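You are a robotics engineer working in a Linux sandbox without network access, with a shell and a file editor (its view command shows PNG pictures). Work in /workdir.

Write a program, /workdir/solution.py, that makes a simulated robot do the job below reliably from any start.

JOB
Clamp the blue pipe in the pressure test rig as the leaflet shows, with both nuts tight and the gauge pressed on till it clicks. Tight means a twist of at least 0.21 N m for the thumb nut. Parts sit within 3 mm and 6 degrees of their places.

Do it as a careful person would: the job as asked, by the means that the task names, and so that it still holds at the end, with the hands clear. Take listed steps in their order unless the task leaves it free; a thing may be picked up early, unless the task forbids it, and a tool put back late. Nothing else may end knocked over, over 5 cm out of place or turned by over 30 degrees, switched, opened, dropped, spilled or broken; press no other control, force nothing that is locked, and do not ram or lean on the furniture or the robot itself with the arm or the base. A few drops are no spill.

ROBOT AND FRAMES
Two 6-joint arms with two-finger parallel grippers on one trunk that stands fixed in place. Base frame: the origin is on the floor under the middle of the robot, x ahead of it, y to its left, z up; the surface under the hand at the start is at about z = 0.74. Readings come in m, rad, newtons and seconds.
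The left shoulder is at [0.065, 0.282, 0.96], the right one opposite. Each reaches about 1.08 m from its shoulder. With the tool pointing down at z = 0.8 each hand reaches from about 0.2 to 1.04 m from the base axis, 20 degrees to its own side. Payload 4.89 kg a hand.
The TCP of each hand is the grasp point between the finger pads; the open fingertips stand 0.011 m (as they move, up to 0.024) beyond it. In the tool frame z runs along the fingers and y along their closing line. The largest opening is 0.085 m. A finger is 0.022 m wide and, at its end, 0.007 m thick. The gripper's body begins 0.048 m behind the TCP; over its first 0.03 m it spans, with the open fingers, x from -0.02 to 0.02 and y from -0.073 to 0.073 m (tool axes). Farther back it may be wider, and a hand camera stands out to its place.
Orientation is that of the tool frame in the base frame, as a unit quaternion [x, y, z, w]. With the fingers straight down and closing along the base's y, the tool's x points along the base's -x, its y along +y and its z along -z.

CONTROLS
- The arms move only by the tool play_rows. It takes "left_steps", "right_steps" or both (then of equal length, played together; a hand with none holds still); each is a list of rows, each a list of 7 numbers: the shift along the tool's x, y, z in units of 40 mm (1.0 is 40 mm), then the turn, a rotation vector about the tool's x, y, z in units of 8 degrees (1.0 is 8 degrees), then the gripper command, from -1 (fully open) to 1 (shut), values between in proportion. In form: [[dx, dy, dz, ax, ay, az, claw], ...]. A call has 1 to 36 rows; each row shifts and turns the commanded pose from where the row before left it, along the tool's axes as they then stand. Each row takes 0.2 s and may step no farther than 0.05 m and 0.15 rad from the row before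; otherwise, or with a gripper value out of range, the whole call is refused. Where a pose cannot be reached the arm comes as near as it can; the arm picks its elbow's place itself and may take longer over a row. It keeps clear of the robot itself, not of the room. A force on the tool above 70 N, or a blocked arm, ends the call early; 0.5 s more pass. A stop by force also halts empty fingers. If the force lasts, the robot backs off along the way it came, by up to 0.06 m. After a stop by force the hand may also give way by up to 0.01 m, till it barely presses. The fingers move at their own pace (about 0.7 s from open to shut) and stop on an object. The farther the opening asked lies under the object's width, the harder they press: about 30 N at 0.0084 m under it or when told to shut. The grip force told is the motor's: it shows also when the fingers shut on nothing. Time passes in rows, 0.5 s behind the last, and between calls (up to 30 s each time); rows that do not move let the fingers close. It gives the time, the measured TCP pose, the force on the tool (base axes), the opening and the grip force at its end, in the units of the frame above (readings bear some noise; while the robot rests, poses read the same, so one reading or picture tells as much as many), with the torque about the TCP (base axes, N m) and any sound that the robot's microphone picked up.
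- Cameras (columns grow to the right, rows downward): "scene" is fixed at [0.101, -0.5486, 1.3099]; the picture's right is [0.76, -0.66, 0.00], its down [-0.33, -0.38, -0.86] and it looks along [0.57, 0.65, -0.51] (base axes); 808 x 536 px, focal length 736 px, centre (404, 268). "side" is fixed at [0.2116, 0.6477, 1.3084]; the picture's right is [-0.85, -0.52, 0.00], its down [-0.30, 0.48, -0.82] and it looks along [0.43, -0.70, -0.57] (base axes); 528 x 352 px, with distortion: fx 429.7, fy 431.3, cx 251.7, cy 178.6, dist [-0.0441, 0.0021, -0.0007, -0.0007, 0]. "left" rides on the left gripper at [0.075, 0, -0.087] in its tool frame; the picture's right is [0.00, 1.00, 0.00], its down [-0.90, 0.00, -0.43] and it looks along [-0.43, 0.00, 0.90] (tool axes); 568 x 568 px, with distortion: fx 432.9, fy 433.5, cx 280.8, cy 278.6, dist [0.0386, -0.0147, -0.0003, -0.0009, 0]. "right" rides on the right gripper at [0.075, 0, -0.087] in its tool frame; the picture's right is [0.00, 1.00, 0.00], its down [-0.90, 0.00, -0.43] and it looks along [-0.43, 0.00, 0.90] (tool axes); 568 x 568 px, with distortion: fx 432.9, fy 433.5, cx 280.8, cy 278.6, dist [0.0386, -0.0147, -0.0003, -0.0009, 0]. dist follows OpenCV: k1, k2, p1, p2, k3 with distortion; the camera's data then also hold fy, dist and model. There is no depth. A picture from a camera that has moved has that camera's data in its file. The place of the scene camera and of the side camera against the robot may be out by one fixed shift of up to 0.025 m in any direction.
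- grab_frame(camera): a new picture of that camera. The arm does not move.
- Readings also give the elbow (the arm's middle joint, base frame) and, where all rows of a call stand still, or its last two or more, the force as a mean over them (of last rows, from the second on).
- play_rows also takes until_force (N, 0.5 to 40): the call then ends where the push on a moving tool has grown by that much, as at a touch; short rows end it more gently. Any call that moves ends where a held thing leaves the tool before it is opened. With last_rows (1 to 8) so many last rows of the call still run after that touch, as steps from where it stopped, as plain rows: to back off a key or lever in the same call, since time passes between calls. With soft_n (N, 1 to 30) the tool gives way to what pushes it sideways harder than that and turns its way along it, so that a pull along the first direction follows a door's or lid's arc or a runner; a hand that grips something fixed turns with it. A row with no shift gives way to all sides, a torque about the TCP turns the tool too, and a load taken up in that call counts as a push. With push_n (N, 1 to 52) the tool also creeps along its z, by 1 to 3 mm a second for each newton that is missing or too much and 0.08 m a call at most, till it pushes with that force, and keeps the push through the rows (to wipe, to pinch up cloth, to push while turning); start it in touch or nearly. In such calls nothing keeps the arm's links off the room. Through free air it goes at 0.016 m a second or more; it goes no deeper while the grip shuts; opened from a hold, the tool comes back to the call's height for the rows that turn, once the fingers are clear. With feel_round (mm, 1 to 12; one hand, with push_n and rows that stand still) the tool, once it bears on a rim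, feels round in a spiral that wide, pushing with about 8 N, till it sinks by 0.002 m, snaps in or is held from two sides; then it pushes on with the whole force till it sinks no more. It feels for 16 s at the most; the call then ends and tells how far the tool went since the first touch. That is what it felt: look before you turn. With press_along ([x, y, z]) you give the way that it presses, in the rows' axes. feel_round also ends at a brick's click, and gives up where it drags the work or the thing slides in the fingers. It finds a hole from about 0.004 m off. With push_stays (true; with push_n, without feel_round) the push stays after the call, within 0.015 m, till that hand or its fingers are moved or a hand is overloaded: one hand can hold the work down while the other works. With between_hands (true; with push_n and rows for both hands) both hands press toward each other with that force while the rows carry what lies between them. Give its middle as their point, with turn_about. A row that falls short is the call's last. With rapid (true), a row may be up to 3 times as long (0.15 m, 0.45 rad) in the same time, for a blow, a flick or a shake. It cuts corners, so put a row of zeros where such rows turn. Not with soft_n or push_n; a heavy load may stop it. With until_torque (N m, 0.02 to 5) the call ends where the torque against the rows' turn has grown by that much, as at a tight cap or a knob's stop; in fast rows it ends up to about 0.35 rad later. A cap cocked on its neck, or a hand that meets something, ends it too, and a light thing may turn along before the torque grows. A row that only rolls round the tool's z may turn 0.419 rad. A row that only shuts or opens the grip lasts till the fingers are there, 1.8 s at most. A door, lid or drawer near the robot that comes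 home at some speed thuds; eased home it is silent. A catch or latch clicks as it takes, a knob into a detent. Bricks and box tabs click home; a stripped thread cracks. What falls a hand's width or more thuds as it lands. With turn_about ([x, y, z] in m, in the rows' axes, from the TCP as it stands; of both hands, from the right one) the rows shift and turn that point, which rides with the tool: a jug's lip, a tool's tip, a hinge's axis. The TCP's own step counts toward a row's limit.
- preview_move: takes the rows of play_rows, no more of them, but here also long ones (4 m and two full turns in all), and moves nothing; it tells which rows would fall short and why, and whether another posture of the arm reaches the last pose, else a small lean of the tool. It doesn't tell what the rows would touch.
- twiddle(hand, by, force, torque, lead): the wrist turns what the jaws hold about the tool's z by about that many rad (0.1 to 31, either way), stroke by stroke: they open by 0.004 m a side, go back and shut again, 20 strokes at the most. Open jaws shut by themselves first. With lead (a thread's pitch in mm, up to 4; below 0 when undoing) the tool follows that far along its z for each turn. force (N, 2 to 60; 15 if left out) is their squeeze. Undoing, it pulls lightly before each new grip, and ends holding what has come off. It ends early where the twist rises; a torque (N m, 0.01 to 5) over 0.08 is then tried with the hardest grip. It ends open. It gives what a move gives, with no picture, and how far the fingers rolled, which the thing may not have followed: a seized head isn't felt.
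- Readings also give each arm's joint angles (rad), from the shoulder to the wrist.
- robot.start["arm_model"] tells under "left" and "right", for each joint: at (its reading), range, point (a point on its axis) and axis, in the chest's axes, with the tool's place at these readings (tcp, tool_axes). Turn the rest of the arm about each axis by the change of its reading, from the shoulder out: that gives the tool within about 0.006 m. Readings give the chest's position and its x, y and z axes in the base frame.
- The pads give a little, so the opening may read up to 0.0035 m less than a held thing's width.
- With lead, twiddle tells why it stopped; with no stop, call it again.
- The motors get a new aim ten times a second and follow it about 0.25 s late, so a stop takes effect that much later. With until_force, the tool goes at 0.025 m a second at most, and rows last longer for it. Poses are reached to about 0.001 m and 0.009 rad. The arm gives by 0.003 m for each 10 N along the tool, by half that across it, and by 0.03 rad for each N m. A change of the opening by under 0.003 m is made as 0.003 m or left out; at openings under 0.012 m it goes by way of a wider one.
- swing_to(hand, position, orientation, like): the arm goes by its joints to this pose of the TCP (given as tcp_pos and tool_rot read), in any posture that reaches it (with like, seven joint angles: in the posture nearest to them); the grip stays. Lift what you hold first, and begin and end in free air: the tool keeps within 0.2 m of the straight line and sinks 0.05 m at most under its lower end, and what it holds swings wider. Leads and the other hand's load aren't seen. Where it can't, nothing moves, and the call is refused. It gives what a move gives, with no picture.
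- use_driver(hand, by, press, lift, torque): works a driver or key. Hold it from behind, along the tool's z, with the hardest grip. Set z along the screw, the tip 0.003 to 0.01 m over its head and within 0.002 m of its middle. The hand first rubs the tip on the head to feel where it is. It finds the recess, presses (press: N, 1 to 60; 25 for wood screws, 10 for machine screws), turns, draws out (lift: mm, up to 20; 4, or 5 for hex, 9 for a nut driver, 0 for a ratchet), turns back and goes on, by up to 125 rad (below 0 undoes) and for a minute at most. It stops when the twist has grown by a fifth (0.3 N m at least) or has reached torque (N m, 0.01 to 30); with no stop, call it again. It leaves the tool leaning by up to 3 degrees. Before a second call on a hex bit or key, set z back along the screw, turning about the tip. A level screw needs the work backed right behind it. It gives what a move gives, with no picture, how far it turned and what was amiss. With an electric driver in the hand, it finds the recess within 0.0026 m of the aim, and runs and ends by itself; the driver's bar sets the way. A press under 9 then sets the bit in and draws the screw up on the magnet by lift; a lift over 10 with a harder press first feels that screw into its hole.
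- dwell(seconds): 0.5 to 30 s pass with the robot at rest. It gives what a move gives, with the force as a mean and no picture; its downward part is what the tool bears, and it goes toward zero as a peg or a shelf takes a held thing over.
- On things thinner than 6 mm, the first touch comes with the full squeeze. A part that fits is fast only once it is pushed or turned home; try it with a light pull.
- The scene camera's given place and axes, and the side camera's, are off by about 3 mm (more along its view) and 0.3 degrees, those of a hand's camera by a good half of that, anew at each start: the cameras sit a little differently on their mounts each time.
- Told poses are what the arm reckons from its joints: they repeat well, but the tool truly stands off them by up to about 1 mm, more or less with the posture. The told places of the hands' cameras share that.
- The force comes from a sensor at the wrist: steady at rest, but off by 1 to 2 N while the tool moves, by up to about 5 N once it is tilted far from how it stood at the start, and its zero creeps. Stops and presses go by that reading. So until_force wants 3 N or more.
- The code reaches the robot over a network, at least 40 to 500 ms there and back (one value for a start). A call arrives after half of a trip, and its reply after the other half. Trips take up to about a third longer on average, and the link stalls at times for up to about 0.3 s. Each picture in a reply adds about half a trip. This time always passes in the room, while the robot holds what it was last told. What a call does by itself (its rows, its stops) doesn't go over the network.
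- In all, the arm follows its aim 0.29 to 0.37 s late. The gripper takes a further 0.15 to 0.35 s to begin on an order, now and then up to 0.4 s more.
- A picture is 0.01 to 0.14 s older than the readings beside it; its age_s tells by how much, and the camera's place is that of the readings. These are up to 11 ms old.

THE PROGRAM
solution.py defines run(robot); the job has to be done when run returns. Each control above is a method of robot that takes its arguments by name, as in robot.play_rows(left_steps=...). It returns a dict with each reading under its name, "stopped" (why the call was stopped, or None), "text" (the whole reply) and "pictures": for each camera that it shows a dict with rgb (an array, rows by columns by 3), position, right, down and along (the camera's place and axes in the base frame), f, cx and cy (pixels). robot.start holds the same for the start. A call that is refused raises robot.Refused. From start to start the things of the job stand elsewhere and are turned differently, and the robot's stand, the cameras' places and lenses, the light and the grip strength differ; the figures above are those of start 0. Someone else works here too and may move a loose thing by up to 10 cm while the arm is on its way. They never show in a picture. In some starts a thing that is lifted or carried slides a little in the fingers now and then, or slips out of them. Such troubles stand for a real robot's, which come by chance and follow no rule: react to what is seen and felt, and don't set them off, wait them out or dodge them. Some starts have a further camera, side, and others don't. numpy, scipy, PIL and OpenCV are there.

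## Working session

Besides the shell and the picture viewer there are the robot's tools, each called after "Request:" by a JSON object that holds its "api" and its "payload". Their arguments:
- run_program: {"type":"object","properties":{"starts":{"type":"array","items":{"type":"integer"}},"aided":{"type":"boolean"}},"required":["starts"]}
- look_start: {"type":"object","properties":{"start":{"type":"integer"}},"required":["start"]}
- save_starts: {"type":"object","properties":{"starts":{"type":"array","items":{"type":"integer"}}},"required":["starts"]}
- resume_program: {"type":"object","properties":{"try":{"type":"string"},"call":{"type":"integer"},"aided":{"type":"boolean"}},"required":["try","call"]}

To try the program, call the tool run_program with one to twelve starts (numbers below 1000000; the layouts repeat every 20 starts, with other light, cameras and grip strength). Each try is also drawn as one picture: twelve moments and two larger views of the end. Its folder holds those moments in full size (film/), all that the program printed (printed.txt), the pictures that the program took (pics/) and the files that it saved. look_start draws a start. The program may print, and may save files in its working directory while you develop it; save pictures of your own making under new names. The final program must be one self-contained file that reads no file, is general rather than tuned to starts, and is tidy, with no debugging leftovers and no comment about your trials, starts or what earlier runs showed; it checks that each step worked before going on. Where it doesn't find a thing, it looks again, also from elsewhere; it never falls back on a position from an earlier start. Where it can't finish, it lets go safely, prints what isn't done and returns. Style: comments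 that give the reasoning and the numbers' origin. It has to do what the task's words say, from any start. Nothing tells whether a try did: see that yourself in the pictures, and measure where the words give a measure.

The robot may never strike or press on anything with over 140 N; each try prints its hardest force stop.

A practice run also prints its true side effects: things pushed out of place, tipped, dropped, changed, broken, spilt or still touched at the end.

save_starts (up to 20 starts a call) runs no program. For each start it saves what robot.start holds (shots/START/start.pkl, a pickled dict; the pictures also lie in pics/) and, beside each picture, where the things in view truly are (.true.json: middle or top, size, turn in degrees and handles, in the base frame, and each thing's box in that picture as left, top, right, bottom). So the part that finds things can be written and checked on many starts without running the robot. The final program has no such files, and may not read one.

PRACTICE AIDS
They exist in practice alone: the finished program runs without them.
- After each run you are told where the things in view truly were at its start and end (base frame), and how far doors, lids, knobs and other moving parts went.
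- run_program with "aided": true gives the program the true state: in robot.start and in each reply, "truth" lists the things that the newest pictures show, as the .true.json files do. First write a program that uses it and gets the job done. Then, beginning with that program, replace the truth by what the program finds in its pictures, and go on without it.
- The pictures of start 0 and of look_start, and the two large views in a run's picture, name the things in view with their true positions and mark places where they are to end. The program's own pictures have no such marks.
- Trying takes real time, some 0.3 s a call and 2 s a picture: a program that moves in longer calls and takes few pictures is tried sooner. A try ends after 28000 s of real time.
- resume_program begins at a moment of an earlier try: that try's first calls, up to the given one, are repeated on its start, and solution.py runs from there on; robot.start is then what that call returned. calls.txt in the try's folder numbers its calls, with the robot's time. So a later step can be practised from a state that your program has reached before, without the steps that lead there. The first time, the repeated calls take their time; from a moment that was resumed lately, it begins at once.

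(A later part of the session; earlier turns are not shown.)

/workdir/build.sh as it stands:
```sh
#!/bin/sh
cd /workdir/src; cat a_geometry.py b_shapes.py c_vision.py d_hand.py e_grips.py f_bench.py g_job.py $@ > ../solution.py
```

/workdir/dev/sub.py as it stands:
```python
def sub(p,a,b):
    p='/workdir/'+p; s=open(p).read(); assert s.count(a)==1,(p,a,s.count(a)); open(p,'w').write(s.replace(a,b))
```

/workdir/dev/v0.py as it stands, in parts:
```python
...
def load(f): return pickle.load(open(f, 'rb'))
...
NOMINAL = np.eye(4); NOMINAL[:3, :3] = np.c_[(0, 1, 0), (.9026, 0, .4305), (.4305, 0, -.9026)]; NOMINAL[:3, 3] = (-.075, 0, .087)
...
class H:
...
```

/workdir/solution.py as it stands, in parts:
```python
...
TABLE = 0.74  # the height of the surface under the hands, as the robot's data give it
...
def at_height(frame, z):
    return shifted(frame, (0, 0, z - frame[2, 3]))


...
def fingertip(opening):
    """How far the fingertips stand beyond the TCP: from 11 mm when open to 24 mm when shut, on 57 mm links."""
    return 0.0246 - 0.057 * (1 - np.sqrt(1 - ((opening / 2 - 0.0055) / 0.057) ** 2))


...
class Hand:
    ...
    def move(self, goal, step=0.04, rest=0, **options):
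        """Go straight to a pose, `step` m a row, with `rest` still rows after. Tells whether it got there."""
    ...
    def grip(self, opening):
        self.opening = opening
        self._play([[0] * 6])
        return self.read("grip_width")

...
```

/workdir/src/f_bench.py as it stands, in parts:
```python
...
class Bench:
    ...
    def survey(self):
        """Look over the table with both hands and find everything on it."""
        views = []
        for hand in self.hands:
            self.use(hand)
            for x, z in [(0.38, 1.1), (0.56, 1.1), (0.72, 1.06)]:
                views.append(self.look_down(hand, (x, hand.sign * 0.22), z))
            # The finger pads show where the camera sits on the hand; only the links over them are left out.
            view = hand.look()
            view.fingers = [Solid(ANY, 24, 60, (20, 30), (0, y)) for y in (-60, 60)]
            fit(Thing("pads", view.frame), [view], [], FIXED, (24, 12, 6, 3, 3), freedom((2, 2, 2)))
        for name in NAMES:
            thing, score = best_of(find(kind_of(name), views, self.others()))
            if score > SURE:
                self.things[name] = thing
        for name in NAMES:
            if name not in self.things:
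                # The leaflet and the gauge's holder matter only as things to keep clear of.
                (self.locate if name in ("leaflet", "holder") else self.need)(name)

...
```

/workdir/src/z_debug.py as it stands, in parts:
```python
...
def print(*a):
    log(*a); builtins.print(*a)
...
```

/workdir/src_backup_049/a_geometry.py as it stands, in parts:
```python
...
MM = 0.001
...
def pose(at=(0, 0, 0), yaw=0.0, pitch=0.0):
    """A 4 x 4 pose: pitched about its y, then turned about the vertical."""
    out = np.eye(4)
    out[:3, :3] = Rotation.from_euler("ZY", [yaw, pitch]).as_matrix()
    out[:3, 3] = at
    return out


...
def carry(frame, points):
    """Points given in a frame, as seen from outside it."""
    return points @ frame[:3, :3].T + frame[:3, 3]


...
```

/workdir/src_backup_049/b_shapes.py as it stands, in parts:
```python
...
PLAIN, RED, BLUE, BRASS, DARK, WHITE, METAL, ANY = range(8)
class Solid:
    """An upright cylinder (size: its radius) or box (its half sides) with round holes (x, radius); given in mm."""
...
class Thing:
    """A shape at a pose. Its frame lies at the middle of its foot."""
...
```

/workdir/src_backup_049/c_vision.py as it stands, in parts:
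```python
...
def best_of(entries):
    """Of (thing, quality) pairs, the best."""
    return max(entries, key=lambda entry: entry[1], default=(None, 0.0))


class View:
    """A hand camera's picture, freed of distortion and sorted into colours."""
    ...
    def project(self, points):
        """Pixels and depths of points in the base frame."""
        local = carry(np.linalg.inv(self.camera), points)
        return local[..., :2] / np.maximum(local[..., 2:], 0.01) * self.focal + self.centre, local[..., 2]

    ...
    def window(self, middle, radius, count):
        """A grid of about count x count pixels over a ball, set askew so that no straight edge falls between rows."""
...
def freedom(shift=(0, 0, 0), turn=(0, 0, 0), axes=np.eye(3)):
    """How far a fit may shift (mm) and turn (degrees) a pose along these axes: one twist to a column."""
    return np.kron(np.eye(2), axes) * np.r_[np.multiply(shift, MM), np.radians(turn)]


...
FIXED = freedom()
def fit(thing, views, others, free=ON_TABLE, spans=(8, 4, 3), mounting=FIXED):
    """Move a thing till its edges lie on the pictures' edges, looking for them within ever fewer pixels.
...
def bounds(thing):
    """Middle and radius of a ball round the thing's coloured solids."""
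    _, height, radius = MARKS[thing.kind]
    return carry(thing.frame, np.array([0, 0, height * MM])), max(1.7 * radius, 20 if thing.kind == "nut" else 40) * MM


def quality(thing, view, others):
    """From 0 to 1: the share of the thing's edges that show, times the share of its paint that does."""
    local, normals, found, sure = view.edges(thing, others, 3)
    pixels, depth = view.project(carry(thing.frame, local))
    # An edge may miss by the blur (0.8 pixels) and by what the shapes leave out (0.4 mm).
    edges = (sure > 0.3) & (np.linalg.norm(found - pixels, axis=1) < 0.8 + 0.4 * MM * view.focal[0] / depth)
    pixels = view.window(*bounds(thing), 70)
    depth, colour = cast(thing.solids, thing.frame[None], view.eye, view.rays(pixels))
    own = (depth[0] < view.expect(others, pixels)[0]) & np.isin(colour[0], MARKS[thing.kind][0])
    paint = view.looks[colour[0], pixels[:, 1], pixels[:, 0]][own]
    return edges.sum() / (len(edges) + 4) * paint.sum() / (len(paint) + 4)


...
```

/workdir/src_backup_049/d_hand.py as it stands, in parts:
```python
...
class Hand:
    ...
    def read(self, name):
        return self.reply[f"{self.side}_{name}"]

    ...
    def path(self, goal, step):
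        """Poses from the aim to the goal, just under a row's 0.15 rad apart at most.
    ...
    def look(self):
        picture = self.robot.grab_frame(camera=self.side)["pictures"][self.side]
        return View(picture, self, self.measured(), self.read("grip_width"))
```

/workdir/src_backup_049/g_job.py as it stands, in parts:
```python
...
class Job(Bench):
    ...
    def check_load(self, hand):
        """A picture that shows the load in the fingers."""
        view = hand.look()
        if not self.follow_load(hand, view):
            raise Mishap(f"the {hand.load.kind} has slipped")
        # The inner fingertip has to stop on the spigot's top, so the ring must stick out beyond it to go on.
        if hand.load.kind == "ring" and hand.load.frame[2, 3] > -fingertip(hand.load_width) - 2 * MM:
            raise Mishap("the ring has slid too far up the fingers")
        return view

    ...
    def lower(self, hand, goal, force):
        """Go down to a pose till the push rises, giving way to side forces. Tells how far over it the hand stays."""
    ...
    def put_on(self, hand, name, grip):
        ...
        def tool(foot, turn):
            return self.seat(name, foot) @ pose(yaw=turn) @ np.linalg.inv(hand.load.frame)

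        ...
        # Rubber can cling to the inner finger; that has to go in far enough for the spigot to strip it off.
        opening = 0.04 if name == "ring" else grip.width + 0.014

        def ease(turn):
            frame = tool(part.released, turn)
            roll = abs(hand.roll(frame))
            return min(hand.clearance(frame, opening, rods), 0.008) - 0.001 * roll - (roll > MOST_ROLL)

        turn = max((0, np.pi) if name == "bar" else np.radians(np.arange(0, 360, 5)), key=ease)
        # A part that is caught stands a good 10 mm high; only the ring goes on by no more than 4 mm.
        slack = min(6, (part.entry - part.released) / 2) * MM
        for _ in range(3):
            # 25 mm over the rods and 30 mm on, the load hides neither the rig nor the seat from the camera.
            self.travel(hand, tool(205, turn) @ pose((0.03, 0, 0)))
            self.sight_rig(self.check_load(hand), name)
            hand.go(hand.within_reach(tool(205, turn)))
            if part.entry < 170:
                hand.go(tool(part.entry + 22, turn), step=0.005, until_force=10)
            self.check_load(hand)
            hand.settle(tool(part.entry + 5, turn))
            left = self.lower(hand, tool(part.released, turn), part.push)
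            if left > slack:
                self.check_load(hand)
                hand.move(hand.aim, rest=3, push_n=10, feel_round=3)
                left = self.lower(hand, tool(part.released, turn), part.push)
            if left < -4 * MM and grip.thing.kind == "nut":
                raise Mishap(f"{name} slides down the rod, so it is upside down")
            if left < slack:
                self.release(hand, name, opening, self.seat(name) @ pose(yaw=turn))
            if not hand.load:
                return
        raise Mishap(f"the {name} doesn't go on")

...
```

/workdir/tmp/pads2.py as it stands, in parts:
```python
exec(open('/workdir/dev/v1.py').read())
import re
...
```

```bash
cd /workdir && python3 - <<'E'
import sys; sys.path.insert(0,'dev')
from sub import sub
sub('src/c_vision.py','''def quality(thing, view, others):
    """From 0 to 1: the share of the thing's edges that show, times the share of its paint that does."""
    local, normals, found, sure = view.edges(thing, others, 3)
    pixels, depth = view.project(carry(thing.frame, local))
    # An edge may miss by the blur (0.8 pixels) and by what the shapes leave out (0.4 mm).
    edges = (sure > 0.3) & (np.linalg.norm(found - pixels, axis=1) < 0.8 + 0.4 * MM * view.focal[0] / depth)
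    pixels = view.window(*bounds(thing), 70)
''','''def edge_share(thing, view, others):
    """The share of a thing's edges that show where they should."""
    local, normals, found, sure = view.edges(thing, others, 3)
    pixels, depth = view.project(carry(thing.frame, local))
    # An edge may miss by the blur (0.8 pixels) and by what the shapes leave out (0.4 mm).
    edges = (sure > 0.3) & (np.linalg.norm(found - pixels, axis=1) < 0.8 + 0.4 * MM * view.focal[0] / depth)
    return edges.sum() / (len(edges) + 4)


def place_camera(view):
    """Find where a camera sits on its hand from the open fingers' pads, leaving out the links over them.

    It may be 3 mm aside and more along its view. From that far off, a fit can take a finger's outer edge for the
    pad's, so it is begun from nine places."""
    hand, given, pads, fits = view.hand, view.hand.mount, Thing("pads", view.frame), []
    view.fingers = [Solid(ANY, 24, 60, (20, 30), (0, y)) for y in (-60, 60)]
    for aside, along in product((0, -3, 3), (0, -5, 5)):
        hand.mount = given @ pose((aside * MM, 0, along * MM))
        fit(pads, [view], [], FIXED, (24, 12, 6, 3, 3), freedom((2, 2, 2)))
        fits.append((hand.mount, edge_share(pads, view, [])))
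    hand.mount = best_of(fits)[0]


def quality(thing, view, others):
    """From 0 to 1: the share of the thing's edges that show, times the share of its paint that does."""
    pixels = view.window(*bounds(thing), 70)
''')
sub('src/c_vision.py','''    return edges.sum() / (len(edges) + 4) * paint.sum() / (len(paint) + 4)''','''    return edge_share(thing, view, others) * paint.sum() / (len(paint) + 4)''')
sub('src/c_vision.py','''"""Of (thing, quality) pairs, the best."""''','''"""Of (candidate, quality) pairs, the best."""''')
sub('src/f_bench.py','''            # The finger pads show where the camera sits on the hand; only the links over them are left out.
            view = hand.look()
            view.fingers = [Solid(ANY, 24, 60, (20, 30), (0, y)) for y in (-60, 60)]
            fit(Thing("pads", view.frame), [view], [], FIXED, (24, 12, 6, 3, 3), freedom((2, 2, 2)))
''','''            place_camera(hand.look())
''')
E
cat > tmp/pads3.py <<'E'
exec(open('/workdir/dev/v1.py').read())
from multiprocessing import Pool
def one(f):
    d=load(f); rng=np.random.default_rng(1)
    h=H(); v=View(d['pic'],h,d['frame'],d['opening'])
    v.fingers=[Solid(ANY, 24, 60, (20, 30), (0, y)) for y in (-60, 60)]
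    t=Thing('pads',v.frame); fit(t,[v],[],FIXED,(24,12,6,3,3),freedom((2,2,2))); old=h.mount[:3,3]*1000
    h.mount=NOMINAL.copy(); t0=time.process_time(); place_camera(v); dt=time.process_time()-t0; ref=h.mount.copy(); q=edge_share(t,v,[]); errs=[]
    for k in range(4):
        h.mount=ref@pose(rng.uniform(-1,1,3)*(5,4,8)*MM); place_camera(v); errs.append(np.linalg.norm(h.mount[:3,3]-ref[:3,3])*1000)
    return f[14:40], np.linalg.norm(old-ref[:3,3]*1000), q, max(errs), dt, (np.linalg.inv(NOMINAL)@ref)[:3,3]*1000
fs=sorted(glob.glob('/workdir/runs/0[3-5]*/s00[37]_survey*.pkl'))
print(len(fs))
with Pool(8) as p: R=p.map(one,fs)
for r in R:
    if r[1]>.25 or r[2]<.62 or r[3]>.3: print(r[0],np.round(r[1:5],2),r[5])
print(np.std([r[5] for r in R],axis=0),np.mean([r[5] for r in R],axis=0),np.abs([r[5] for r in R]).max(axis=0), np.mean([r[4] for r in R]))
E
nproc; OMP_NUM_THREADS=1 timeout 550 python3 tmp/pads3.py
```

```text
2
80
049_start86/s003_survey-pe [7.14 0.81 0.08 0.13] [-2.21 -1.16 -5.75]
050_start86/s003_survey-pe [7.15 0.81 0.14 0.13] [-2.21 -1.17 -5.74]
[1.05 0.97 2.21] [-0.1   0.15 -0.25] [3.11 2.61 5.75] 0.14278696213749997
```

```bash
cd /workdir && python3 - <<'E'
import sys; sys.path.insert(0,'dev')
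from sub import sub
sub('src/g_job.py','''        turn = max((0, np.pi) if name == "bar" else np.radians(np.arange(0, 360, 5)), key=ease)
        # A part that is caught stands a good 10 mm high; only the ring goes on by no more than 4 mm.
        slack = min(6, (part.entry - part.released) / 2) * MM
''','''        def go_down():
            goal = tool(part.released, turn)
            if name == "ring":  # however it sits in the fingers, its way ends where the inner one meets the spigot
                goal = at_height(goal, TABLE + part.entry * MM + fingertip(grip.width))
            return self.lower(hand, goal, part.push)

        turn = max((0, np.pi) if name == "bar" else np.radians(np.arange(0, 360, 5)), key=ease)
        # A part that is caught stands a good 10 mm high; only the ring goes on by no more than 4 mm.
        slack = (2.5 if name == "ring" else 6) * MM
''')
sub('src/g_job.py','''            left = self.lower(hand, tool(part.released, turn), part.push)
            if left > slack:
                self.check_load(hand)
                hand.move(hand.aim, rest=3, push_n=10, feel_round=3)
                left = self.lower(hand, tool(part.released, turn), part.push)
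''','''            left = go_down()
            if left > slack:
                self.check_load(hand)
                hand.move(hand.aim, rest=3, push_n=10, feel_round=3)
                left = go_down()
''')
sub('src/g_job.py','''-fingertip(hand.load_width) - 2 * MM:''','''-fingertip(hand.load_width) - MM:''')
E
./build.sh z_debug.py; awk 'length>120' src/[a-g]_*.py; python3 -c "import ast;ast.parse(open('solution.py').read())"
```

```text
(no output)
```

Request:
{"api": "run_program", "payload": {"starts": [96,86,100,101,102,103,104,105,106,107,108,109], "aided": true}}

```text
start 96: the program ran to its end; ended at 899 s after 342 calls; force stops 0; side effects: none; picture: runs/051_start96/film.png
truly, at the start (base frame, m): pipe test base middle [0.638, -0.052, 0.83], turned -105.0 degrees; seal ring middle [0.571, 0.12, 0.745], turned -144.0 degrees; water pipe middle [0.762, -0.013, 0.795], turned -142.0 degrees; end plug middle [0.672, 0.107, 0.766], turned 106.0 degrees; clamp bar middle [0.738, -0.234, 0.746], turned 84.0 degrees; thumb nut middle [0.41, -0.12, 0.747], turned 115.0 degrees; thumb nut middle [0.515, 0.02, 0.747], turned -18.0 degrees; pressure gauge middle [0.601, -0.35, 0.765], turned 50.0 degrees; gauge holder middle [0.71, -0.36, 0.751], turned -90.0 degrees
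truly, at the end (base frame, m): pipe test base middle [0.638, -0.052, 0.83], turned -105.0 degrees; seal ring middle [0.638, -0.052, 0.763], turned -84.0 degrees; water pipe middle [0.638, -0.052, 0.823], turned -121.0 degrees; end plug middle [0.638, -0.052, 0.89], turned 82.0 degrees; clamp bar middle [0.637, -0.052, 0.894], turned 75.0 degrees; thumb nut middle [0.65, -0.007, 0.907], turned 124.0 degrees; thumb nut middle [0.626, -0.097, 0.907], turned -72.0 degrees; pressure gauge middle [0.638, -0.052, 0.925], turned 86.0 degrees
  CAL right base True q 0.69 [ 0.01  0.22 -0.  ] [ 0.6391 -0.0522  0.74  ]
Trying again: the ring is not where it was.
  SLID pipe [-0.1 -0.1  1.6] 0.0
  CAL left base True q 0.84 [ 0.14  0.04 -0.  ] [ 0.6388 -0.0521  0.74  ]
  SLID nut [-1.6 -0.1  1.7] 0.0
  LOWER nut left 2.1
The pipe is clamped, both nuts are tight and the gauge has clicked on.
turns 1:34.0 2:38.3! 1:2.6! 1:0.8! 2:0.3! cpu 21

start 86: the program ran to its end; ended at 976 s after 368 calls; force stops 0; side effects: none; picture: runs/051_start86/film.png
truly, at the start (base frame, m): pipe test base middle [0.492, -0.36, 0.83], turned 104.0 degrees; seal ring middle [0.609, 0.182, 0.745], turned 48.0 degrees; water pipe middle [0.585, 0.075, 0.795], turned -95.0 degrees; end plug middle [0.712, 0.098, 0.766], turned 87.0 degrees; clamp bar middle [0.689, -0.195, 0.746], turned -91.0 degrees; thumb nut middle [0.741, -0.093, 0.747], turned 172.0 degrees; thumb nut middle [0.772, -0.159, 0.747], turned -93.0 degrees; pressure gauge middle [0.571, -0.18, 0.765], turned -111.0 degrees; gauge holder middle [0.71, -0.36, 0.751], turned -90.0 degrees
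truly, at the end (base frame, m): pipe test base middle [0.492, -0.36, 0.83], turned 104.0 degrees; seal ring middle [0.493, -0.36, 0.763], turned -62.0 degrees; water pipe middle [0.492, -0.361, 0.823], turned -156.0 degrees; end plug middle [0.493, -0.361, 0.89], turned 39.0 degrees; clamp bar middle [0.493, -0.36, 0.894], turned 103.0 degrees; thumb nut middle [0.481, -0.314, 0.907], turned 103.0 degrees; thumb nut middle [0.503, -0.406, 0.907], turned -133.0 degrees; pressure gauge middle [0.493, -0.361, 0.925], turned -128.0 degrees
  CAL left pipe True q 0.72 [-0.01  0.04 -0.  ] [0.5857 0.0752 0.74  ]
  CAL right base True q 0.82 [ 0.15 -0.09 -0.01] [ 0.4919 -0.3605  0.74  ]
Trying again: the plug is not where it was.
The pipe is clamped, both nuts are tight and the gauge has clicked on.
turns 1:34.0 2:38.4! 1:1.8! 1:2.6! 2:0.6! 1:0.1! 2:1.0! cpu 20

start 100: the program ran to its end; ended at 891 s after 343 calls; force stops 0; side effects: none; picture: runs/051_start100/film.png
truly, at the start (base frame, m): pipe test base middle [0.544, 0.098, 0.83], turned 160.0 degrees; seal ring middle [0.486, 0.263, 0.745], turned 151.0 degrees; water pipe middle [0.695, 0.104, 0.795], turned -138.0 degrees; end plug middle [0.688, 0.241, 0.766], turned -34.0 degrees; clamp bar middle [0.721, -0.089, 0.746], turned 105.0 degrees; thumb nut middle [0.417, -0.093, 0.747], turned 143.0 degrees; thumb nut middle [0.638, -0.109, 0.747], turned 129.0 degrees; pressure gauge middle [0.768, -0.223, 0.765], turned 143.0 degrees; gauge holder middle [0.66, -0.26, 0.751], turned -90.0 degrees; pellet jar middle [0.95, 0.45, 0.787], turned -89.0 degrees; leaflet middle [0.914, 0.06, 0.873], turned -91.0 degrees
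truly, at the end (base frame, m): pipe test base middle [0.544, 0.098, 0.83], turned 160.0 degrees; seal ring middle [0.544, 0.098, 0.763], turned 140.0 degrees; water pipe middle [0.544, 0.098, 0.823], turned -136.0 degrees; end plug middle [0.544, 0.098, 0.89], turned -53.0 degrees; clamp bar middle [0.544, 0.098, 0.894], turned -21.0 degrees; thumb nut middle [0.5, 0.114, 0.907], turned 105.0 degrees; thumb nut middle [0.588, 0.082, 0.907], turned 133.0 degrees; pressure gauge middle [0.544, 0.098, 0.925], turned 169.0 degrees
  CAL left base True q 0.89 [-0.12 -0.05 -0.01] [0.5437 0.0973 0.74  ]
  CAL right base True q 0.66 [ 0.28  0.02 -0.  ] [0.5442 0.0973 0.74  ]
The pipe is clamped, both nuts are tight and the gauge has clicked on.
turns 1:34.0 2:38.0! 1:2.6! 1:2.6! 2:0.1! 1:0.0! 2:0.1! cpu 19

start 101: the program ran to its end; ended at 1068 s after 414 calls; force stops 0; side effects: none; picture: runs/051_start101/film.png
truly, at the start (base frame, m): pipe test base middle [0.667, 0.104, 0.83], turned -163.0 degrees; seal ring middle [0.918, 0.224, 0.745], turned -131.0 degrees; water pipe middle [0.646, -0.111, 0.795], turned -4.0 degrees; end plug middle [0.856, 0.027, 0.766], turned 98.0 degrees; clamp bar middle [0.767, -0.101, 0.746], turned 103.0 degrees; thumb nut middle [0.839, -0.155, 0.747], turned 160.0 degrees; thumb nut middle [0.909, -0.07, 0.747], turned -72.0 degrees; pressure gauge middle [0.718, -0.236, 0.765], turned -157.0 degrees; gauge holder middle [0.86, -0.36, 0.751], turned -90.0 degrees
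truly, at the end (base frame, m): pipe test base middle [0.667, 0.104, 0.83], turned -163.0 degrees; seal ring middle [0.667, 0.104, 0.763], turned -115.0 degrees; water pipe middle [0.667, 0.104, 0.823], turned 10.0 degrees; end plug middle [0.666, 0.104, 0.89], turned 98.0 degrees; clamp bar middle [0.666, 0.104, 0.894], turned 17.0 degrees; thumb nut middle [0.622, 0.09, 0.907], turned -175.0 degrees; thumb nut middle [0.712, 0.118, 0.907], turned -82.0 degrees; pressure gauge middle [0.666, 0.104, 0.925], turned -136.0 degrees
  CAL left base True q 0.84 [-0.01  0.12  0.  ] [0.6667 0.1041 0.74  ]
  CAUGHT ring q 0.75 [0.6665 0.1044 0.7708] yaw 22 tilt 6.9
  CAL right base True q 0.76 [0.03 0.08 0.01] [0.6663 0.1032 0.74  ]
PLAN nut 2 right direct put thing tilt 0 hand [ 0.9037 -0.0712  0.7693] yaw 11 tilt 15.0 pitch -15 opening 0.048 room 0.064 bonus 0.004
The pipe is clamped, both nuts are tight and the gauge has clicked on.
turns 1:34.0 2:38.4! 1:1.7! 1:2.6! 2:0.5! 1:0.3! 2:0.3! cpu 23

start 102: the program ran to its end; ended at 1129 s after 458 calls; force stops 0; side effects: none; picture: runs/051_start102/film.png
truly, at the start (base frame, m): pipe test base middle [0.356, -0.051, 0.83], turned -111.0 degrees; seal ring middle [0.459, 0.385, 0.745], turned -108.0 degrees; water pipe middle [0.525, 0.291, 0.795], turned 38.0 degrees; end plug middle [0.585, 0.094, 0.766], turned -134.0 degrees; clamp bar middle [0.695, -0.11, 0.746], turned 110.0 degrees; thumb nut middle [0.586, 0.166, 0.747], turned -106.0 degrees; thumb nut middle [0.588, -0.279, 0.747], turned 28.0 degrees; pressure gauge middle [0.555, -0.029, 0.765], turned 82.0 degrees; gauge holder middle [0.61, -0.21, 0.751], turned -90.0 degrees; leaflet middle [0.835, 0.196, 0.873], turned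 -86.0 degrees
truly, at the end (base frame, m): pipe test base middle [0.356, -0.051, 0.83], turned -111.0 degrees; seal ring middle [0.355, -0.05, 0.763], turned 32.0 degrees; water pipe middle [0.355, -0.051, 0.823], turned -29.0 degrees; end plug middle [0.355, -0.051, 0.89], turned -171.0 degrees; clamp bar middle [0.356, -0.052, 0.894], turned -110.0 degrees; thumb nut middle [0.372, -0.007, 0.907], turned -113.0 degrees; thumb nut middle [0.339, -0.095, 0.907], turned -35.0 degrees; pressure gauge middle [0.355, -0.051, 0.925], turned 87.0 degrees
  CAL left base True q 0.86 [-0.07 -0.07 -0.  ] [ 0.355  -0.0518  0.74  ]
The ring fell out of the fingers.
Trying again: the ring has slipped.
  CAUGHT ring q 0.71 [ 0.3552 -0.0517  0.7736] yaw -106 tilt 10.2
  CAL right base True q 0.80 [-0.09 -0.05  0.  ] [ 0.3567 -0.0511  0.74  ]
The nut 2 fell out of the fingers.
Trying again: the nut has slipped.
The pipe is clamped, both nuts are tight and the gauge has clicked on.
turns 1:34.0 2:38.3! 1:1.7! 1:0.9! 2:1.6! 1:0.1! 2:2.7! 1:0.0! 2:0.3! cpu 24

start 103: the program ran to its end; ended at 1012 s after 392 calls; force stops 0; side effects: none; picture: runs/051_start103/film.png
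truly, at the start (base frame, m): pipe test base middle [0.627, -0.067, 0.83], turned -155.0 degrees; seal ring middle [0.714, 0.205, 0.745], turned -12.0 degrees; water pipe middle [0.514, 0.137, 0.795], turned 59.0 degrees; end plug middle [0.712, 0.356, 0.766], turned 28.0 degrees; clamp bar middle [0.419, -0.077, 0.746], turned 56.0 degrees; thumb nut middle [0.731, -0.268, 0.747], turned -147.0 degrees; thumb nut middle [0.617, -0.375, 0.747], turned 110.0 degrees; pressure gauge middle [0.637, -0.189, 0.765], turned 1.0 degrees; leaflet middle [0.876, 0.051, 0.873], turned -94.0 degrees; gauge holder middle [0.66, -0.31, 0.751], turned -90.0 degrees; pellet jar middle [0.95, 0.4, 0.787], turned -89.0 degrees
truly, at the end (base frame, m): pipe test base middle [0.627, -0.068, 0.83], turned -155.0 degrees; seal ring middle [0.628, -0.068, 0.763], turned 11.0 degrees; water pipe middle [0.627, -0.068, 0.823], turned 53.0 degrees; end plug middle [0.626, -0.068, 0.89], turned -12.0 degrees; clamp bar middle [0.627, -0.068, 0.894], turned -156.0 degrees; thumb nut middle [0.585, -0.087, 0.907], turned -125.0 degrees; thumb nut middle [0.67, -0.048, 0.907], turned 72.0 degrees; pressure gauge middle [0.627, -0.068, 0.925], turned 6.0 degrees; gauge holder middle [0.66, -0.31, 0.751], turned -90.0 degrees
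  CAL left base True q 0.94 [ 0.08 -0.03  0.  ] [ 0.6273 -0.0672  0.74  ]
Trying again: the ring is not where it was.
Trying again: the bar is not where it was.
  LOWER bar left 12.0
  CAL right base True q 0.79 [0.08 0.08 0.  ] [ 0.6271 -0.0681  0.74  ]
  SLID nut [-0.1  0.1  2.3] -0.0
  LOWER nut left 2.3
The pipe is clamped, both nuts are tight and the gauge has clicked on.
turns 1:34.0 2:38.0! 1:1.0! 1:1.8! 2:0.0! 1:0.0! 2:0.3! cpu 21

start 104: the program ran to its end; ended at 889 s after 362 calls; force stops 0; side effects: none; picture: runs/051_start104/film.png
truly, at the start (base frame, m): pipe test base middle [0.631, 0.024, 0.83], turned 103.0 degrees; seal ring middle [0.661, 0.34, 0.745], turned -122.0 degrees; water pipe middle [0.605, 0.226, 0.795], turned 76.0 degrees; end plug middle [0.426, 0.235, 0.766], turned -83.0 degrees; clamp bar middle [0.52, -0.321, 0.746], turned 140.0 degrees; thumb nut middle [0.545, -0.097, 0.747], turned 66.0 degrees; thumb nut middle [0.764, -0.408, 0.747], turned -67.0 degrees; pressure gauge middle [0.668, -0.178, 0.765], turned -18.0 degrees; gauge holder middle [0.66, -0.31, 0.751], turned -90.0 degrees; leaflet middle [0.891, 0.012, 0.873], turned -90.0 degrees
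truly, at the end (base frame, m): pipe test base middle [0.631, 0.023, 0.83], turned 103.0 degrees; seal ring middle [0.63, 0.024, 0.763], turned 168.0 degrees; water pipe middle [0.631, 0.023, 0.823], turned 58.0 degrees; end plug middle [0.631, 0.023, 0.89], turned -94.0 degrees; clamp bar middle [0.63, 0.023, 0.894], turned -77.0 degrees; thumb nut middle [0.62, 0.069, 0.907], turned 22.0 degrees; thumb nut middle [0.641, -0.022, 0.907], turned -42.0 degrees; pressure gauge middle [0.631, 0.023, 0.925], turned -12.0 degrees; gauge holder middle [0.66, -0.31, 0.751], turned -90.0 degrees
  CAL left base True q 0.89 [-0.04 -0.13 -0.01] [0.6306 0.0241 0.74  ]
  CAL right base True q 0.79 [-0.04  0.21  0.  ] [0.6309 0.0233 0.74  ]
Trying again: the nut 1 is not where it was.
The pipe is clamped, both nuts are tight and the gauge has clicked on.
turns 1:34.0 2:38.5! 1:1.4! 1:1.4! 2:0.0! 1:0.1! 2:0.0! cpu 21

start 105: the program ran to its end; ended at 909 s after 374 calls; force stops 0; side effects: none; picture: runs/051_start105/film.png
truly, at the start (base frame, m): pipe test base middle [0.488, 0.1, 0.83], turned -76.0 degrees; seal ring middle [0.456, 0.297, 0.745], turned 6.0 degrees; water pipe middle [0.657, 0.257, 0.795], turned 153.0 degrees; end plug middle [0.712, 0.415, 0.766], turned -78.0 degrees; clamp bar middle [0.467, -0.033, 0.746], turned -10.0 degrees; thumb nut middle [0.594, 0.0, 0.747], turned 60.0 degrees; thumb nut middle [0.674, 0.016, 0.747], turned -171.0 degrees; pressure gauge middle [0.498, -0.187, 0.765], turned 145.0 degrees; gauge holder middle [0.61, -0.26, 0.751], turned -90.0 degrees; leaflet middle [0.841, 0.054, 0.873], turned -94.0 degrees; pellet jar middle [0.9, 0.45, 0.787], turned -89.0 degrees
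truly, at the end (base frame, m): pipe test base middle [0.488, 0.1, 0.83], turned -76.0 degrees; seal ring middle [0.488, 0.1, 0.763], turned 126.0 degrees; water pipe middle [0.488, 0.1, 0.823], turned 133.0 degrees; end plug middle [0.488, 0.101, 0.89], turned -110.0 degrees; clamp bar middle [0.489, 0.1, 0.894], turned -76.0 degrees; thumb nut middle [0.499, 0.054, 0.907], turned 30.0 degrees; thumb nut middle [0.477, 0.146, 0.907], turned 147.0 degrees; pressure gauge middle [0.488, 0.101, 0.925], turned 170.0 degrees
  CAL left base True q 0.91 [0.04 0.04 0.  ] [0.4881 0.0998 0.74  ]
The ring fell out of the fingers.
Trying again: the ring has slipped.
  CAUGHT ring q 0.01 [0.4912 0.0989 0.7923] yaw 105 tilt 17.4
  SLID ring [ 1.9  0.  -3.8] -0.0
  SLID pipe [-0.2 -0.  -5.4] 0.0
  LOWER bar left 12.1
The pipe is clamped, both nuts are tight and the gauge has clicked on.
turns 1:34.0 2:38.5! 1:1.8! 1:2.6! 2:0.0! 1:0.3! 2:0.0! cpu 20

start 106: the program ran to its end; ended at 938 s after 386 calls; force stops 0; side effects: none; picture: runs/051_start106/film.png
truly, at the start (base frame, m): pipe test base middle [0.492, -0.36, 0.83], turned 104.0 degrees; seal ring middle [0.609, 0.182, 0.745], turned 48.0 degrees; water pipe middle [0.585, 0.075, 0.795], turned -95.0 degrees; end plug middle [0.712, 0.098, 0.766], turned 87.0 degrees; clamp bar middle [0.689, -0.195, 0.746], turned -91.0 degrees; thumb nut middle [0.741, -0.093, 0.747], turned 172.0 degrees; thumb nut middle [0.772, -0.159, 0.747], turned -93.0 degrees; pressure gauge middle [0.571, -0.18, 0.765], turned -111.0 degrees; gauge holder middle [0.71, -0.36, 0.751], turned -90.0 degrees
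truly, at the end (base frame, m): pipe test base middle [0.492, -0.36, 0.83], turned 103.0 degrees; seal ring middle [0.492, -0.36, 0.763], turned -56.0 degrees; water pipe middle [0.491, -0.36, 0.823], turned -157.0 degrees; end plug middle [0.491, -0.36, 0.89], turned 50.0 degrees; clamp bar middle [0.492, -0.36, 0.894], turned 103.0 degrees; thumb nut middle [0.481, -0.314, 0.907], turned 104.0 degrees; thumb nut middle [0.503, -0.406, 0.907], turned -161.0 degrees; pressure gauge middle [0.491, -0.36, 0.925], turned -136.0 degrees
  CAL left pipe True q 0.73 [ 0.23  0.01 -0.  ] [0.5854 0.0746 0.74  ]
  CAL right base True q 0.77 [-0.1  -0.08 -0.  ] [ 0.4924 -0.36    0.74  ]
The bar fell out of the fingers.
Trying again: the bar has slipped.
The nut 1 fell out of the fingers.
Trying again: the nut has slipped.
  SLID gauge [ 0.7  0.  -4.2] -0.0
The pipe is clamped, both nuts are tight and the gauge has clicked on.
turns 1:34.0 2:38.4! 1:1.4! 1:2.7! 2:2.6! 1:0.2! 2:0.0! cpu 19

start 107: the program ran to its end; ended at 960 s after 377 calls; force stops 0; side effects: none; picture: runs/051_start107/film.png
truly, at the start (base frame, m): pipe test base middle [0.401, 0.049, 0.83], turned -164.0 degrees; seal ring middle [0.524, 0.269, 0.745], turned -50.0 degrees; water pipe middle [0.614, 0.201, 0.795], turned -74.0 degrees; end plug middle [0.569, 0.018, 0.766], turned 112.0 degrees; clamp bar middle [0.549, -0.134, 0.746], turned -63.0 degrees; thumb nut middle [0.523, 0.168, 0.747], turned 16.0 degrees; thumb nut middle [0.6, 0.126, 0.747], turned 62.0 degrees; pressure gauge middle [0.354, -0.071, 0.765], turned 124.0 degrees; gauge holder middle [0.61, -0.26, 0.751], turned -90.0 degrees; leaflet middle [0.849, -0.013, 0.873], turned -87.0 degrees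; pellet jar middle [0.9, 0.45, 0.787], turned -89.0 degrees
truly, at the end (base frame, m): pipe test base middle [0.401, 0.05, 0.83], turned -164.0 degrees; seal ring middle [0.402, 0.05, 0.763], turned -36.0 degrees; water pipe middle [0.401, 0.049, 0.823], turned -104.0 degrees; end plug middle [0.401, 0.049, 0.89], turned 102.0 degrees; clamp bar middle [0.401, 0.049, 0.894], turned 16.0 degrees; thumb nut middle [0.446, 0.063, 0.907], turned -26.0 degrees; thumb nut middle [0.356, 0.037, 0.907], turned 1.0 degrees; pressure gauge middle [0.401, 0.049, 0.925], turned 126.0 degrees
  CAL left base True q 0.92 [-0.    0.21  0.01] [0.4012 0.0493 0.74  ]
The ring fell out of the fingers.
Trying again: the ring has slipped.
  SLID pipe [ 0.2  0.1 -4.2] -0.0
Trying again: the bar is not where it was.
The pipe is clamped, both nuts are tight and the gauge has clicked on.
turns 1:34.0 2:38.3! 1:1.7! 1:1.7! 2:0.1! 1:0.0! 2:0.1! cpu 21

start 108: the program ran to its end; ended at 1110 s after 415 calls; force stops 0; side effects: none; picture: runs/051_start108/film.png
truly, at the start (base frame, m): pipe test base middle [0.683, 0.124, 0.83], turned -99.0 degrees; seal ring middle [0.634, 0.259, 0.745], turned -152.0 degrees; water pipe middle [0.443, -0.009, 0.795], turned -99.0 degrees; end plug middle [0.575, 0.116, 0.766], turned -82.0 degrees; clamp bar middle [0.542, -0.017, 0.746], turned 102.0 degrees; thumb nut middle [0.436, -0.091, 0.747], turned 53.0 degrees; thumb nut middle [0.607, -0.168, 0.747], turned -120.0 degrees; pressure gauge middle [0.743, -0.193, 0.765], turned -144.0 degrees; gauge holder middle [0.66, -0.26, 0.751], turned -90.0 degrees; leaflet middle [0.9, 0.101, 0.873], turned -88.0 degrees; pellet jar middle [0.95, 0.45, 0.787],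 turned -89.0 degrees
truly, at the end (base frame, m): pipe test base middle [0.683, 0.124, 0.83], turned -98.0 degrees; seal ring middle [0.683, 0.124, 0.763], turned 132.0 degrees; water pipe middle [0.683, 0.124, 0.823], turned -118.0 degrees; end plug middle [0.682, 0.124, 0.89], turned -82.0 degrees; clamp bar middle [0.683, 0.124, 0.894], turned 82.0 degrees; thumb nut middle [0.69, 0.17, 0.907], turned 34.0 degrees; thumb nut middle [0.676, 0.077, 0.907], turned -120.0 degrees; pressure gauge middle [0.682, 0.124, 0.925], turned -123.0 degrees
  CAL right base True q 0.54 [0.26 0.08 0.  ] [0.6835 0.1248 0.74  ]
  CAL left base True q 0.93 [ 0.   -0.02  0.02] [0.6833 0.1234 0.74  ]
  SLID ring [-0.3 -0.1 -2.1] 0.0
  LOWER bar left 12.0
Trying again: the nut 1 is not where it was.
  SLID nut [-1.9  0.1  2.1] -0.0
  LOWER nut left 2.5
The pipe is clamped, both nuts are tight and the gauge has clicked on.
turns 1:34.0 2:38.4! 1:2.1! 1:2.7! 2:1.5! 1:5.8! 2:0.0! 1:0.5! 2:0.0! cpu 22

start 109: the program ran to its end; ended at 973 s after 387 calls; force stops 0; side effects: none; picture: runs/051_start109/film.png
truly, at the start (base frame, m): pipe test base middle [0.461, -0.138, 0.83], turned 125.0 degrees; seal ring middle [0.523, 0.07, 0.745], turned -95.0 degrees; water pipe middle [0.662, 0.199, 0.795], turned -121.0 degrees; end plug middle [0.609, -0.057, 0.766], turned -23.0 degrees; clamp bar middle [0.595, -0.24, 0.746], turned -82.0 degrees; thumb nut middle [0.44, -0.379, 0.747], turned -179.0 degrees; thumb nut middle [0.58, -0.126, 0.747], turned 179.0 degrees; pressure gauge middle [0.71, -0.451, 0.765], turned 63.0 degrees; gauge holder middle [0.61, -0.41, 0.751], turned -90.0 degrees; leaflet middle [0.834, -0.124, 0.873], turned -82.0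 degrees
truly, at the end (base frame, m): pipe test base middle [0.46, -0.138, 0.83], turned 125.0 degrees; seal ring middle [0.461, -0.138, 0.763], turned -172.0 degrees; water pipe middle [0.461, -0.138, 0.823], turned -150.0 degrees; end plug middle [0.46, -0.138, 0.89], turned -39.0 degrees; clamp bar middle [0.461, -0.137, 0.894], turned -55.0 degrees; thumb nut middle [0.487, -0.177, 0.907], turned -148.0 degrees; thumb nut middle [0.434, -0.099, 0.907], turned 97.0 degrees; pressure gauge middle [0.46, -0.138, 0.925], turned 99.0 degrees; gauge holder middle [0.61, -0.41, 0.751], turned -90.0 degrees
  CAL right base True q 0.72 [ 0.02 -0.15  0.01] [ 0.4606 -0.1381  0.74  ]
The ring fell out of the fingers.
Trying again: the ring has slipped.
  SLID ring [-0.2 -0.7  2. ] -0.0
  CAUGHT ring q 0.69 [ 0.4603 -0.138   0.7746] yaw -51 tilt 9.0
  CAL left base True q 0.92 [0.02 0.01 0.01] [ 0.4604 -0.1378  0.74  ]
  SLID pipe [-0.2  0.1 -3.2] 0.0
The pipe is clamped, both nuts are tight and the gauge has clicked on.
turns 1:34.0 2:38.4! 1:1.8! 1:1.0! 2:0.0! cpu 23
```

```bash
cd /workdir && ./build.sh && awk 'length>120' solution.py; python3 -c "import ast;ast.parse(open('solution.py').read())"; wc solution.py; python3 -m pyflakes solution.py 2>&1 | head; sed -n '/^def match/,$p' src/c_vision.py | tail -n +18; sed -n 40,115p src/e_grips.py; grep -n -i "start\b\|trial\|earlier\|debug\|run \|tried" solution.py | cut -c1-170
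```

```text
 1559 10680 81744 solution.py
python3.13: No module named pyflakes
            return level, level_score
    # A free pose always fits a little better than a level one, the more so the less it differs from it.
    if level_score > score - (0.3 if abs(thing.frame[2, 2]) > 0.985 else 0.12):
        return level, level_score
    if kind in TWO_WAY and thing.frame[2, 2] < 0:
        thing = thing.turned_over()
    return thing, score


def find(kind, views, others, fallen=False):
    """Matches for a kind of thing among all that the known things leave unexplained, each with its quality."""
    height = TABLE + (44 if kind == "leaflet" else MARKS[kind][1]) * MM
    tried = []
    for view in views:
        for pixel in view.patches(kind, others):
            ray = view.rays(pixel[None])[0]
            spot = view.eye + ray * (height - view.eye[2]) / ray[2]
            if not (0.15 < spot[0] < 1.1 and abs(spot[1]) < 0.68 and ray[2] < 0):  # off the table or out of reach
                continue
            if any(np.linalg.norm(spot - other) < max(0.4 * MARKS[kind][2], 6) * MM for other in tried):
                continue
            tried.append(spot)
            yield match(kind, view, pixel, showing(views, spot)[:3] or [view], others, fallen)


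def caught(thing, views, others):
    """The best match for a part that is on its seat or has caught up to 32 mm over it, and its quality."""
    raised = [thing.at(shifted(thing.frame, (0, 0, rise * MM))) for rise in range(0, 33, 8)]
    fits = [fit(guess, views, others, freedom((3, 3, 5), (8, 8, 1)), (10, 6, 4, 3)) for guess in raised]
    return best_of((found, judge(found, views, others)) for found in fits)


def in_fingers(thing, view, others):
    """A held thing fitted where it was, or where it may have slid or swung to between the pads, and its quality.

    One picture tells a shift better than a swing, so a swing has to earn its place: 0.015 of quality a degree."""
    axes = view.frame[:3, :3]
    pads = view.frame @ pose((0, 0, -15 * MM))
    best = (thing, 0.0)
    for swing, x, z in product((0, -12, 12, -25, 25), (0, -6, 6), (0, -7, 7)):
        if best[1] > min(0.65, 0.9 - 0.015 * abs(swing)):
            break
        start = pads @ pose((x * MM, 0, z * MM), 0, np.radians(swing)) @ np.linalg.inv(pads) @ thing.frame
        free = freedom((3, 0.5, 3), (0, 0.1 * abs(swing), 0), axes)
        found = fit(thing.at(start), [view], others, free, (10, 6, 3, 3))
        swung = np.degrees(tilt_of(np.linalg.inv(thing.frame) @ found.frame))
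        best = best_of([best, (found, quality(found, view, others) - 0.015 * swung)])
    return best
def slanted_grips(thing):
    """Grips across the waist with a level closing line: pitching the hand then stands the part up or lays it down."""
    part = PARTS[thing.kind]
    # The rubber ring is held well enough when squeezed by 10 mm.
    asked, width = (44 * MM, 44 * MM) if thing.kind == "ring" else (0, part.girth * MM)
    opening = min(part.girth + 20, 80) * MM
    for way_up in (thing, thing.turned_over()) if thing.kind in TWO_WAY else (thing,):
        x, y, z = way_up.frame[2, :3]
        turns = TURNS if abs(z) > 0.99 else np.arctan2(y, x) + (0, np.pi)
        for turn in (0, np.pi) if thing.kind == "bar" else turns:
            turned = way_up.at(way_up.frame @ pose(yaw=turn))
            for pitch in PITCHES:
                about = pose((0, 0, part.waist * MM), 0, pitch - pitch_of(turned.frame))
                # The pads reach past the waist by `bite`, and may sit off their middle to keep a corner off the table.
                for bite, off in [(12, 0), (7, 0), (4, 0), (4, 3), (4, -3), (2, 9), (2, -9)]:
                    hold = about @ pose((off * MM, 0, fingertip(width) - bite * MM))
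                    yield Grip(turned, hold, opening, asked, width, (bite - abs(off)) * MM)


def wall_grips(ring):
    """Pinches of the highest stretch of wall, for a ring that hangs on the rig. The pads swing it level and square."""
    spots = [carry(ring.frame @ pose(yaw=turn), RING_WALL) for turn in TURNS]
    swivels, pitches = np.radians([[0, -15, 15, -30, 30], [0, -20, 20, -35, 35]])
    for spot, swivel, side, pitch in product(spots, swivels, (1, -1), pitches):
        lower = max(other[2] for other in spots) - spot[2]
        if lower < 4 * MM:
            x, y, _ = side * (spot - ring.middle)
            wall = RING_WALL * (1, side, 1)
            skew = np.linalg.inv(ring.frame) @ pose(spot, np.arctan2(-x, y) + swivel) @ pose(-wall)
            hold = pose(wall, 0, pitch) @ pose((0, 0, fingertip(0) - 2 * MM))
            yield Grip(ring, hold, PARTS["ring"].opening * MM, 0, 0.01, -lower - 0.01 * abs(swivel), skew)


def presses(thing):
    """Not grips, but poses with the shut fingertips on the part's top."""
    top = (*thing.middle[:2], thing.skin[:, 2].max())
    for turn, pitch in product(TURNS, PITCHES):
        yield Grip(thing, np.linalg.inv(thing.frame) @ pose(top, turn, pitch) @ pose((0, 0, fingertip(0))), 0, 0, 0, 0)


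def merit(hand, frame, grip, points):
    """How well the hand fits at a pose, as room (m) less a little for roll and lean; -inf if it doesn't fit.

    A hand crosses the middle by 0.3 m at most, which clears the parked one, and its wrist keeps off the shoulders."""
    x, y, _ = hand.wrist(frame)[0]
    roll = abs(hand.roll(frame))
    if (hand.lowest(frame, grip.width) < TABLE + MM or hand.spare_reach(frame) < 0.015 or roll > MOST_ROLL
            or min(hand.sign * frame[1, 3], hand.sign * y) < -0.3 or x < 0.24):
        return -np.inf
    room = hand.clearance(frame, grip.opening, points)
    return min(room, 0.015) + grip.bonus - 0.002 * roll - 0.01 * tilt_of(frame) if room > 1.5 * MM else -np.inf


def resting(hand, grip, pitches, points):
    """Where and how the gripped part is best set down in one of these pitches; None if the hand can't.

    The place is the one with most room on the middle of the table, which both hands reach."""
    pitches = [pitch for pitch in pitches
               if PITCHES.min() - 0.05 < wrap(pitch + pitch_of(grip.hold)) < PITCHES.max() + 0.05]
    if not pitches:
        return None
    spots = np.mgrid[0.44:0.73:0.02, -0.24:0.25:0.02].reshape(2, -1).T
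    room = cKDTree(points[:, :2]).query(spots)[0]
    spot = spots[np.argmax(np.minimum(room, 0.18) - 0.1 * np.linalg.norm(spots - (0.58, 0), axis=1))]
    best = (-np.inf, None)
    for yaw in TURNS[::2]:
        thing = grip.thing.at(pose((*spot, 0), yaw, pitches[0]))
        frame = at_height(thing.frame, TABLE - thing.skin[:, 2].min())
        # Slanted fingertips can't get right down round a flat part; that may be let go 3 or 4 mm over the table.
        gap = 4 * MM * (thing.kind in ("ring", "nut"))
        score = merit(hand, shifted(frame @ grip.hold, (0, 0, gap)), grip, points)
        if not is_level(thing):  # the next grip, leaning towards the part's top, has to fit too
            leaning = pose((*spot, TABLE + 0.04), yaw + np.pi * (pitches[0] < 0), np.radians(50))
            score += merit(hand, leaning, grip, points)
        best = max(best, (score, frame), key=lambda entry: entry[0])
    return best[1]
107:        def slab(low, high, start, way):
108:            a, b = (low - start) / way, (high - start) / way
122:                spans += [slab(-half, half, start, way) for half, start, way in zip(self.size.tolist(), (x, y), ray)]
135:        def line(start, end):
136:            count = max(1, int(np.linalg.norm(np.subtract(end, start)) / pitch))
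137:            way = np.subtract(end, start)
138:            pieces.append((start + np.outer((np.arange(count) + 0.5) / count, way), np.tile(way, (count, 1))))
202:    start = np.einsum("kji,kj->ik", turns, (eye - frames[:, :3, 3]).astype(np.float32))[:, :, None]
207:        reach = solid.hit(start, ways)
412:    hand, start, mount = views[0].hand, thing.frame, views[0].hand.mount
433:            thing = thing.at(twisted(start, free @ amounts[:6]))
616:    tried = []
623:            if any(np.linalg.norm(spot - other) < max(0.4 * MARKS[kind][2], 6) * MM for other in tried):
625:            tried.append(spot)
646:        start = pads @ pose((x * MM, 0, z * MM), 0, np.radians(swing)) @ np.linalg.inv(pads) @ thing.frame
648:        found = fit(thing.at(start), [view], others, free, (10, 6, 3, 3))
675:        self.shoulder = np.array(robot.start["chest position"]) + robot.start["arm_model"][side]["point"][0]
676:        self.reply = robot.start
804:    def _note_stop(self, start, goal):
807:        if "on the row's line" in self.reply["text"] and np.allclose(start[:3, :3], goal[:3, :3], atol=0.002):
808:            way = goal[:3, 3] - start[:3, 3]
809:            self.aim = shifted(start, way * ((self.aim[:3, 3] - start[:3, 3]) @ way) / (way @ way))
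1189:        # A grip that has failed is tried again only when there is no other.
1489:        """Run both nuts down, then tighten them by turns, so that the bar stays level."""
```

```bash
cd /workdir && python3 - <<'E'
import ast,re
s=open('solution.py').read(); t=ast.parse(s)
names=set()
for n in ast.walk(t):
    if isinstance(n,(ast.FunctionDef,ast.ClassDef)): names.add(n.name)
    if isinstance(n,(ast.Import,ast.ImportFrom)): names|={(a.asname or a.name) for a in n.names}
    if isinstance(n,ast.Name) and isinstance(n.ctx,ast.Store): names.add(n.id)
print([n for n in names if len(re.findall(r'\b'+re.escape(n)+r'\b',s))<2], 'truth' in s, 'open(' in s, 'pickle' in s)
E
grep -n -B3 -A3 "^def skin_of" solution.py
```

```text
['run'] False False False
250-
251-
252-
253:def skin_of(things):
254-    return np.vstack([np.zeros((0, 3))] + [thing.skin for thing in things])
255-
256-# Each paint's hue as it reads in pictures whose table is made grey: (red - green, blue - green) over brightness.
```

```bash
cd /workdir && python3 - <<'E'
import re
s=open('src/b_shapes.py').read()
s=s.replace('\n\n\n\ndef skin_of','\n\n\ndef skin_of')
open('src/b_shapes.py','w').write(s)
s=open('src/c_vision.py').read()
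open('src/c_vision.py','w').write('\n\n'+s.lstrip('\n'))
E
./build.sh; python3 - <<'E'
import re,ast
s=open('/workdir/solution.py').read(); ast.parse(s)
L=s.split('\n')
print('triple blanks',[i for i in range(len(L)-3) if not any(L[i:i+3])])
# top-level statements after a def/class body must have two blank lines before them
for i,l in enumerate(L):
    if l and not l[0].isspace() and i>2:
        j=i-1
        while j>0 and not L[j]: j-=1
        if L[j].startswith('    ') and not L[j].rstrip().endswith((',',')',']','}')) and i-j!=3: print(i+1,i-j-1,l[:50])
        elif l.startswith(('def ','class ')) and i-j!=3: print(i+1,i-j-1,l[:50])
print(max(map(len,L)))
E
grep -n -B3 "^# What a surface\|^# Each paint\|^# The hand's frame\|^# How each part\|^RIG_TOP\|^# Parts that centre" solution.py | cut -c1-90; md5sum solution.py
```

```text
triple blanks [253]
120
86-    return out
87-
88-
89:# What a surface looks like. PLAIN is the table's own grey, which bare metal shares; AN
--
254-
255-
256-
257:# Each paint's hue as it reads in pictures whose table is made grey: (red - green, blu
--
652-    return best
653-
654-
655:# The hand's frame here is the tool frame stood upright: z up the fingers, x away from
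--
859-        return View(picture, self, self.measured(), self.read("grip_width"))
860-
861-
862:# How each part is handled, in mm; the numbers follow from the shapes and from the fin
--
974-    return best[1]
975-
976-
977:RIG_TOP = TABLE + 0.18  # the rods' ends
--
1150-        return bool(thing)
1151-
1152-
1153:# Parts that centre on the part before them, which has a millimetre of play itself, r
9ce75ac80ade786c0520c43a135d85c5  solution.py
```

```bash
cd /workdir && python3 - <<'E'
s=open('src/b_shapes.py').read(); open('src/b_shapes.py','w').write(s.rstrip('\n')+'\n')
E
./build.sh; python3 - <<'E'
import ast
s=open('/workdir/solution.py').read(); ast.parse(s); print('\n\n\n\n' in s, 'development' in s)
E
md5sum solution.py; cp solution.py old/solution_final_candidate.py
```

```text
False False
07f0d09e8f7eccebd201bea572868d48  solution.py
```

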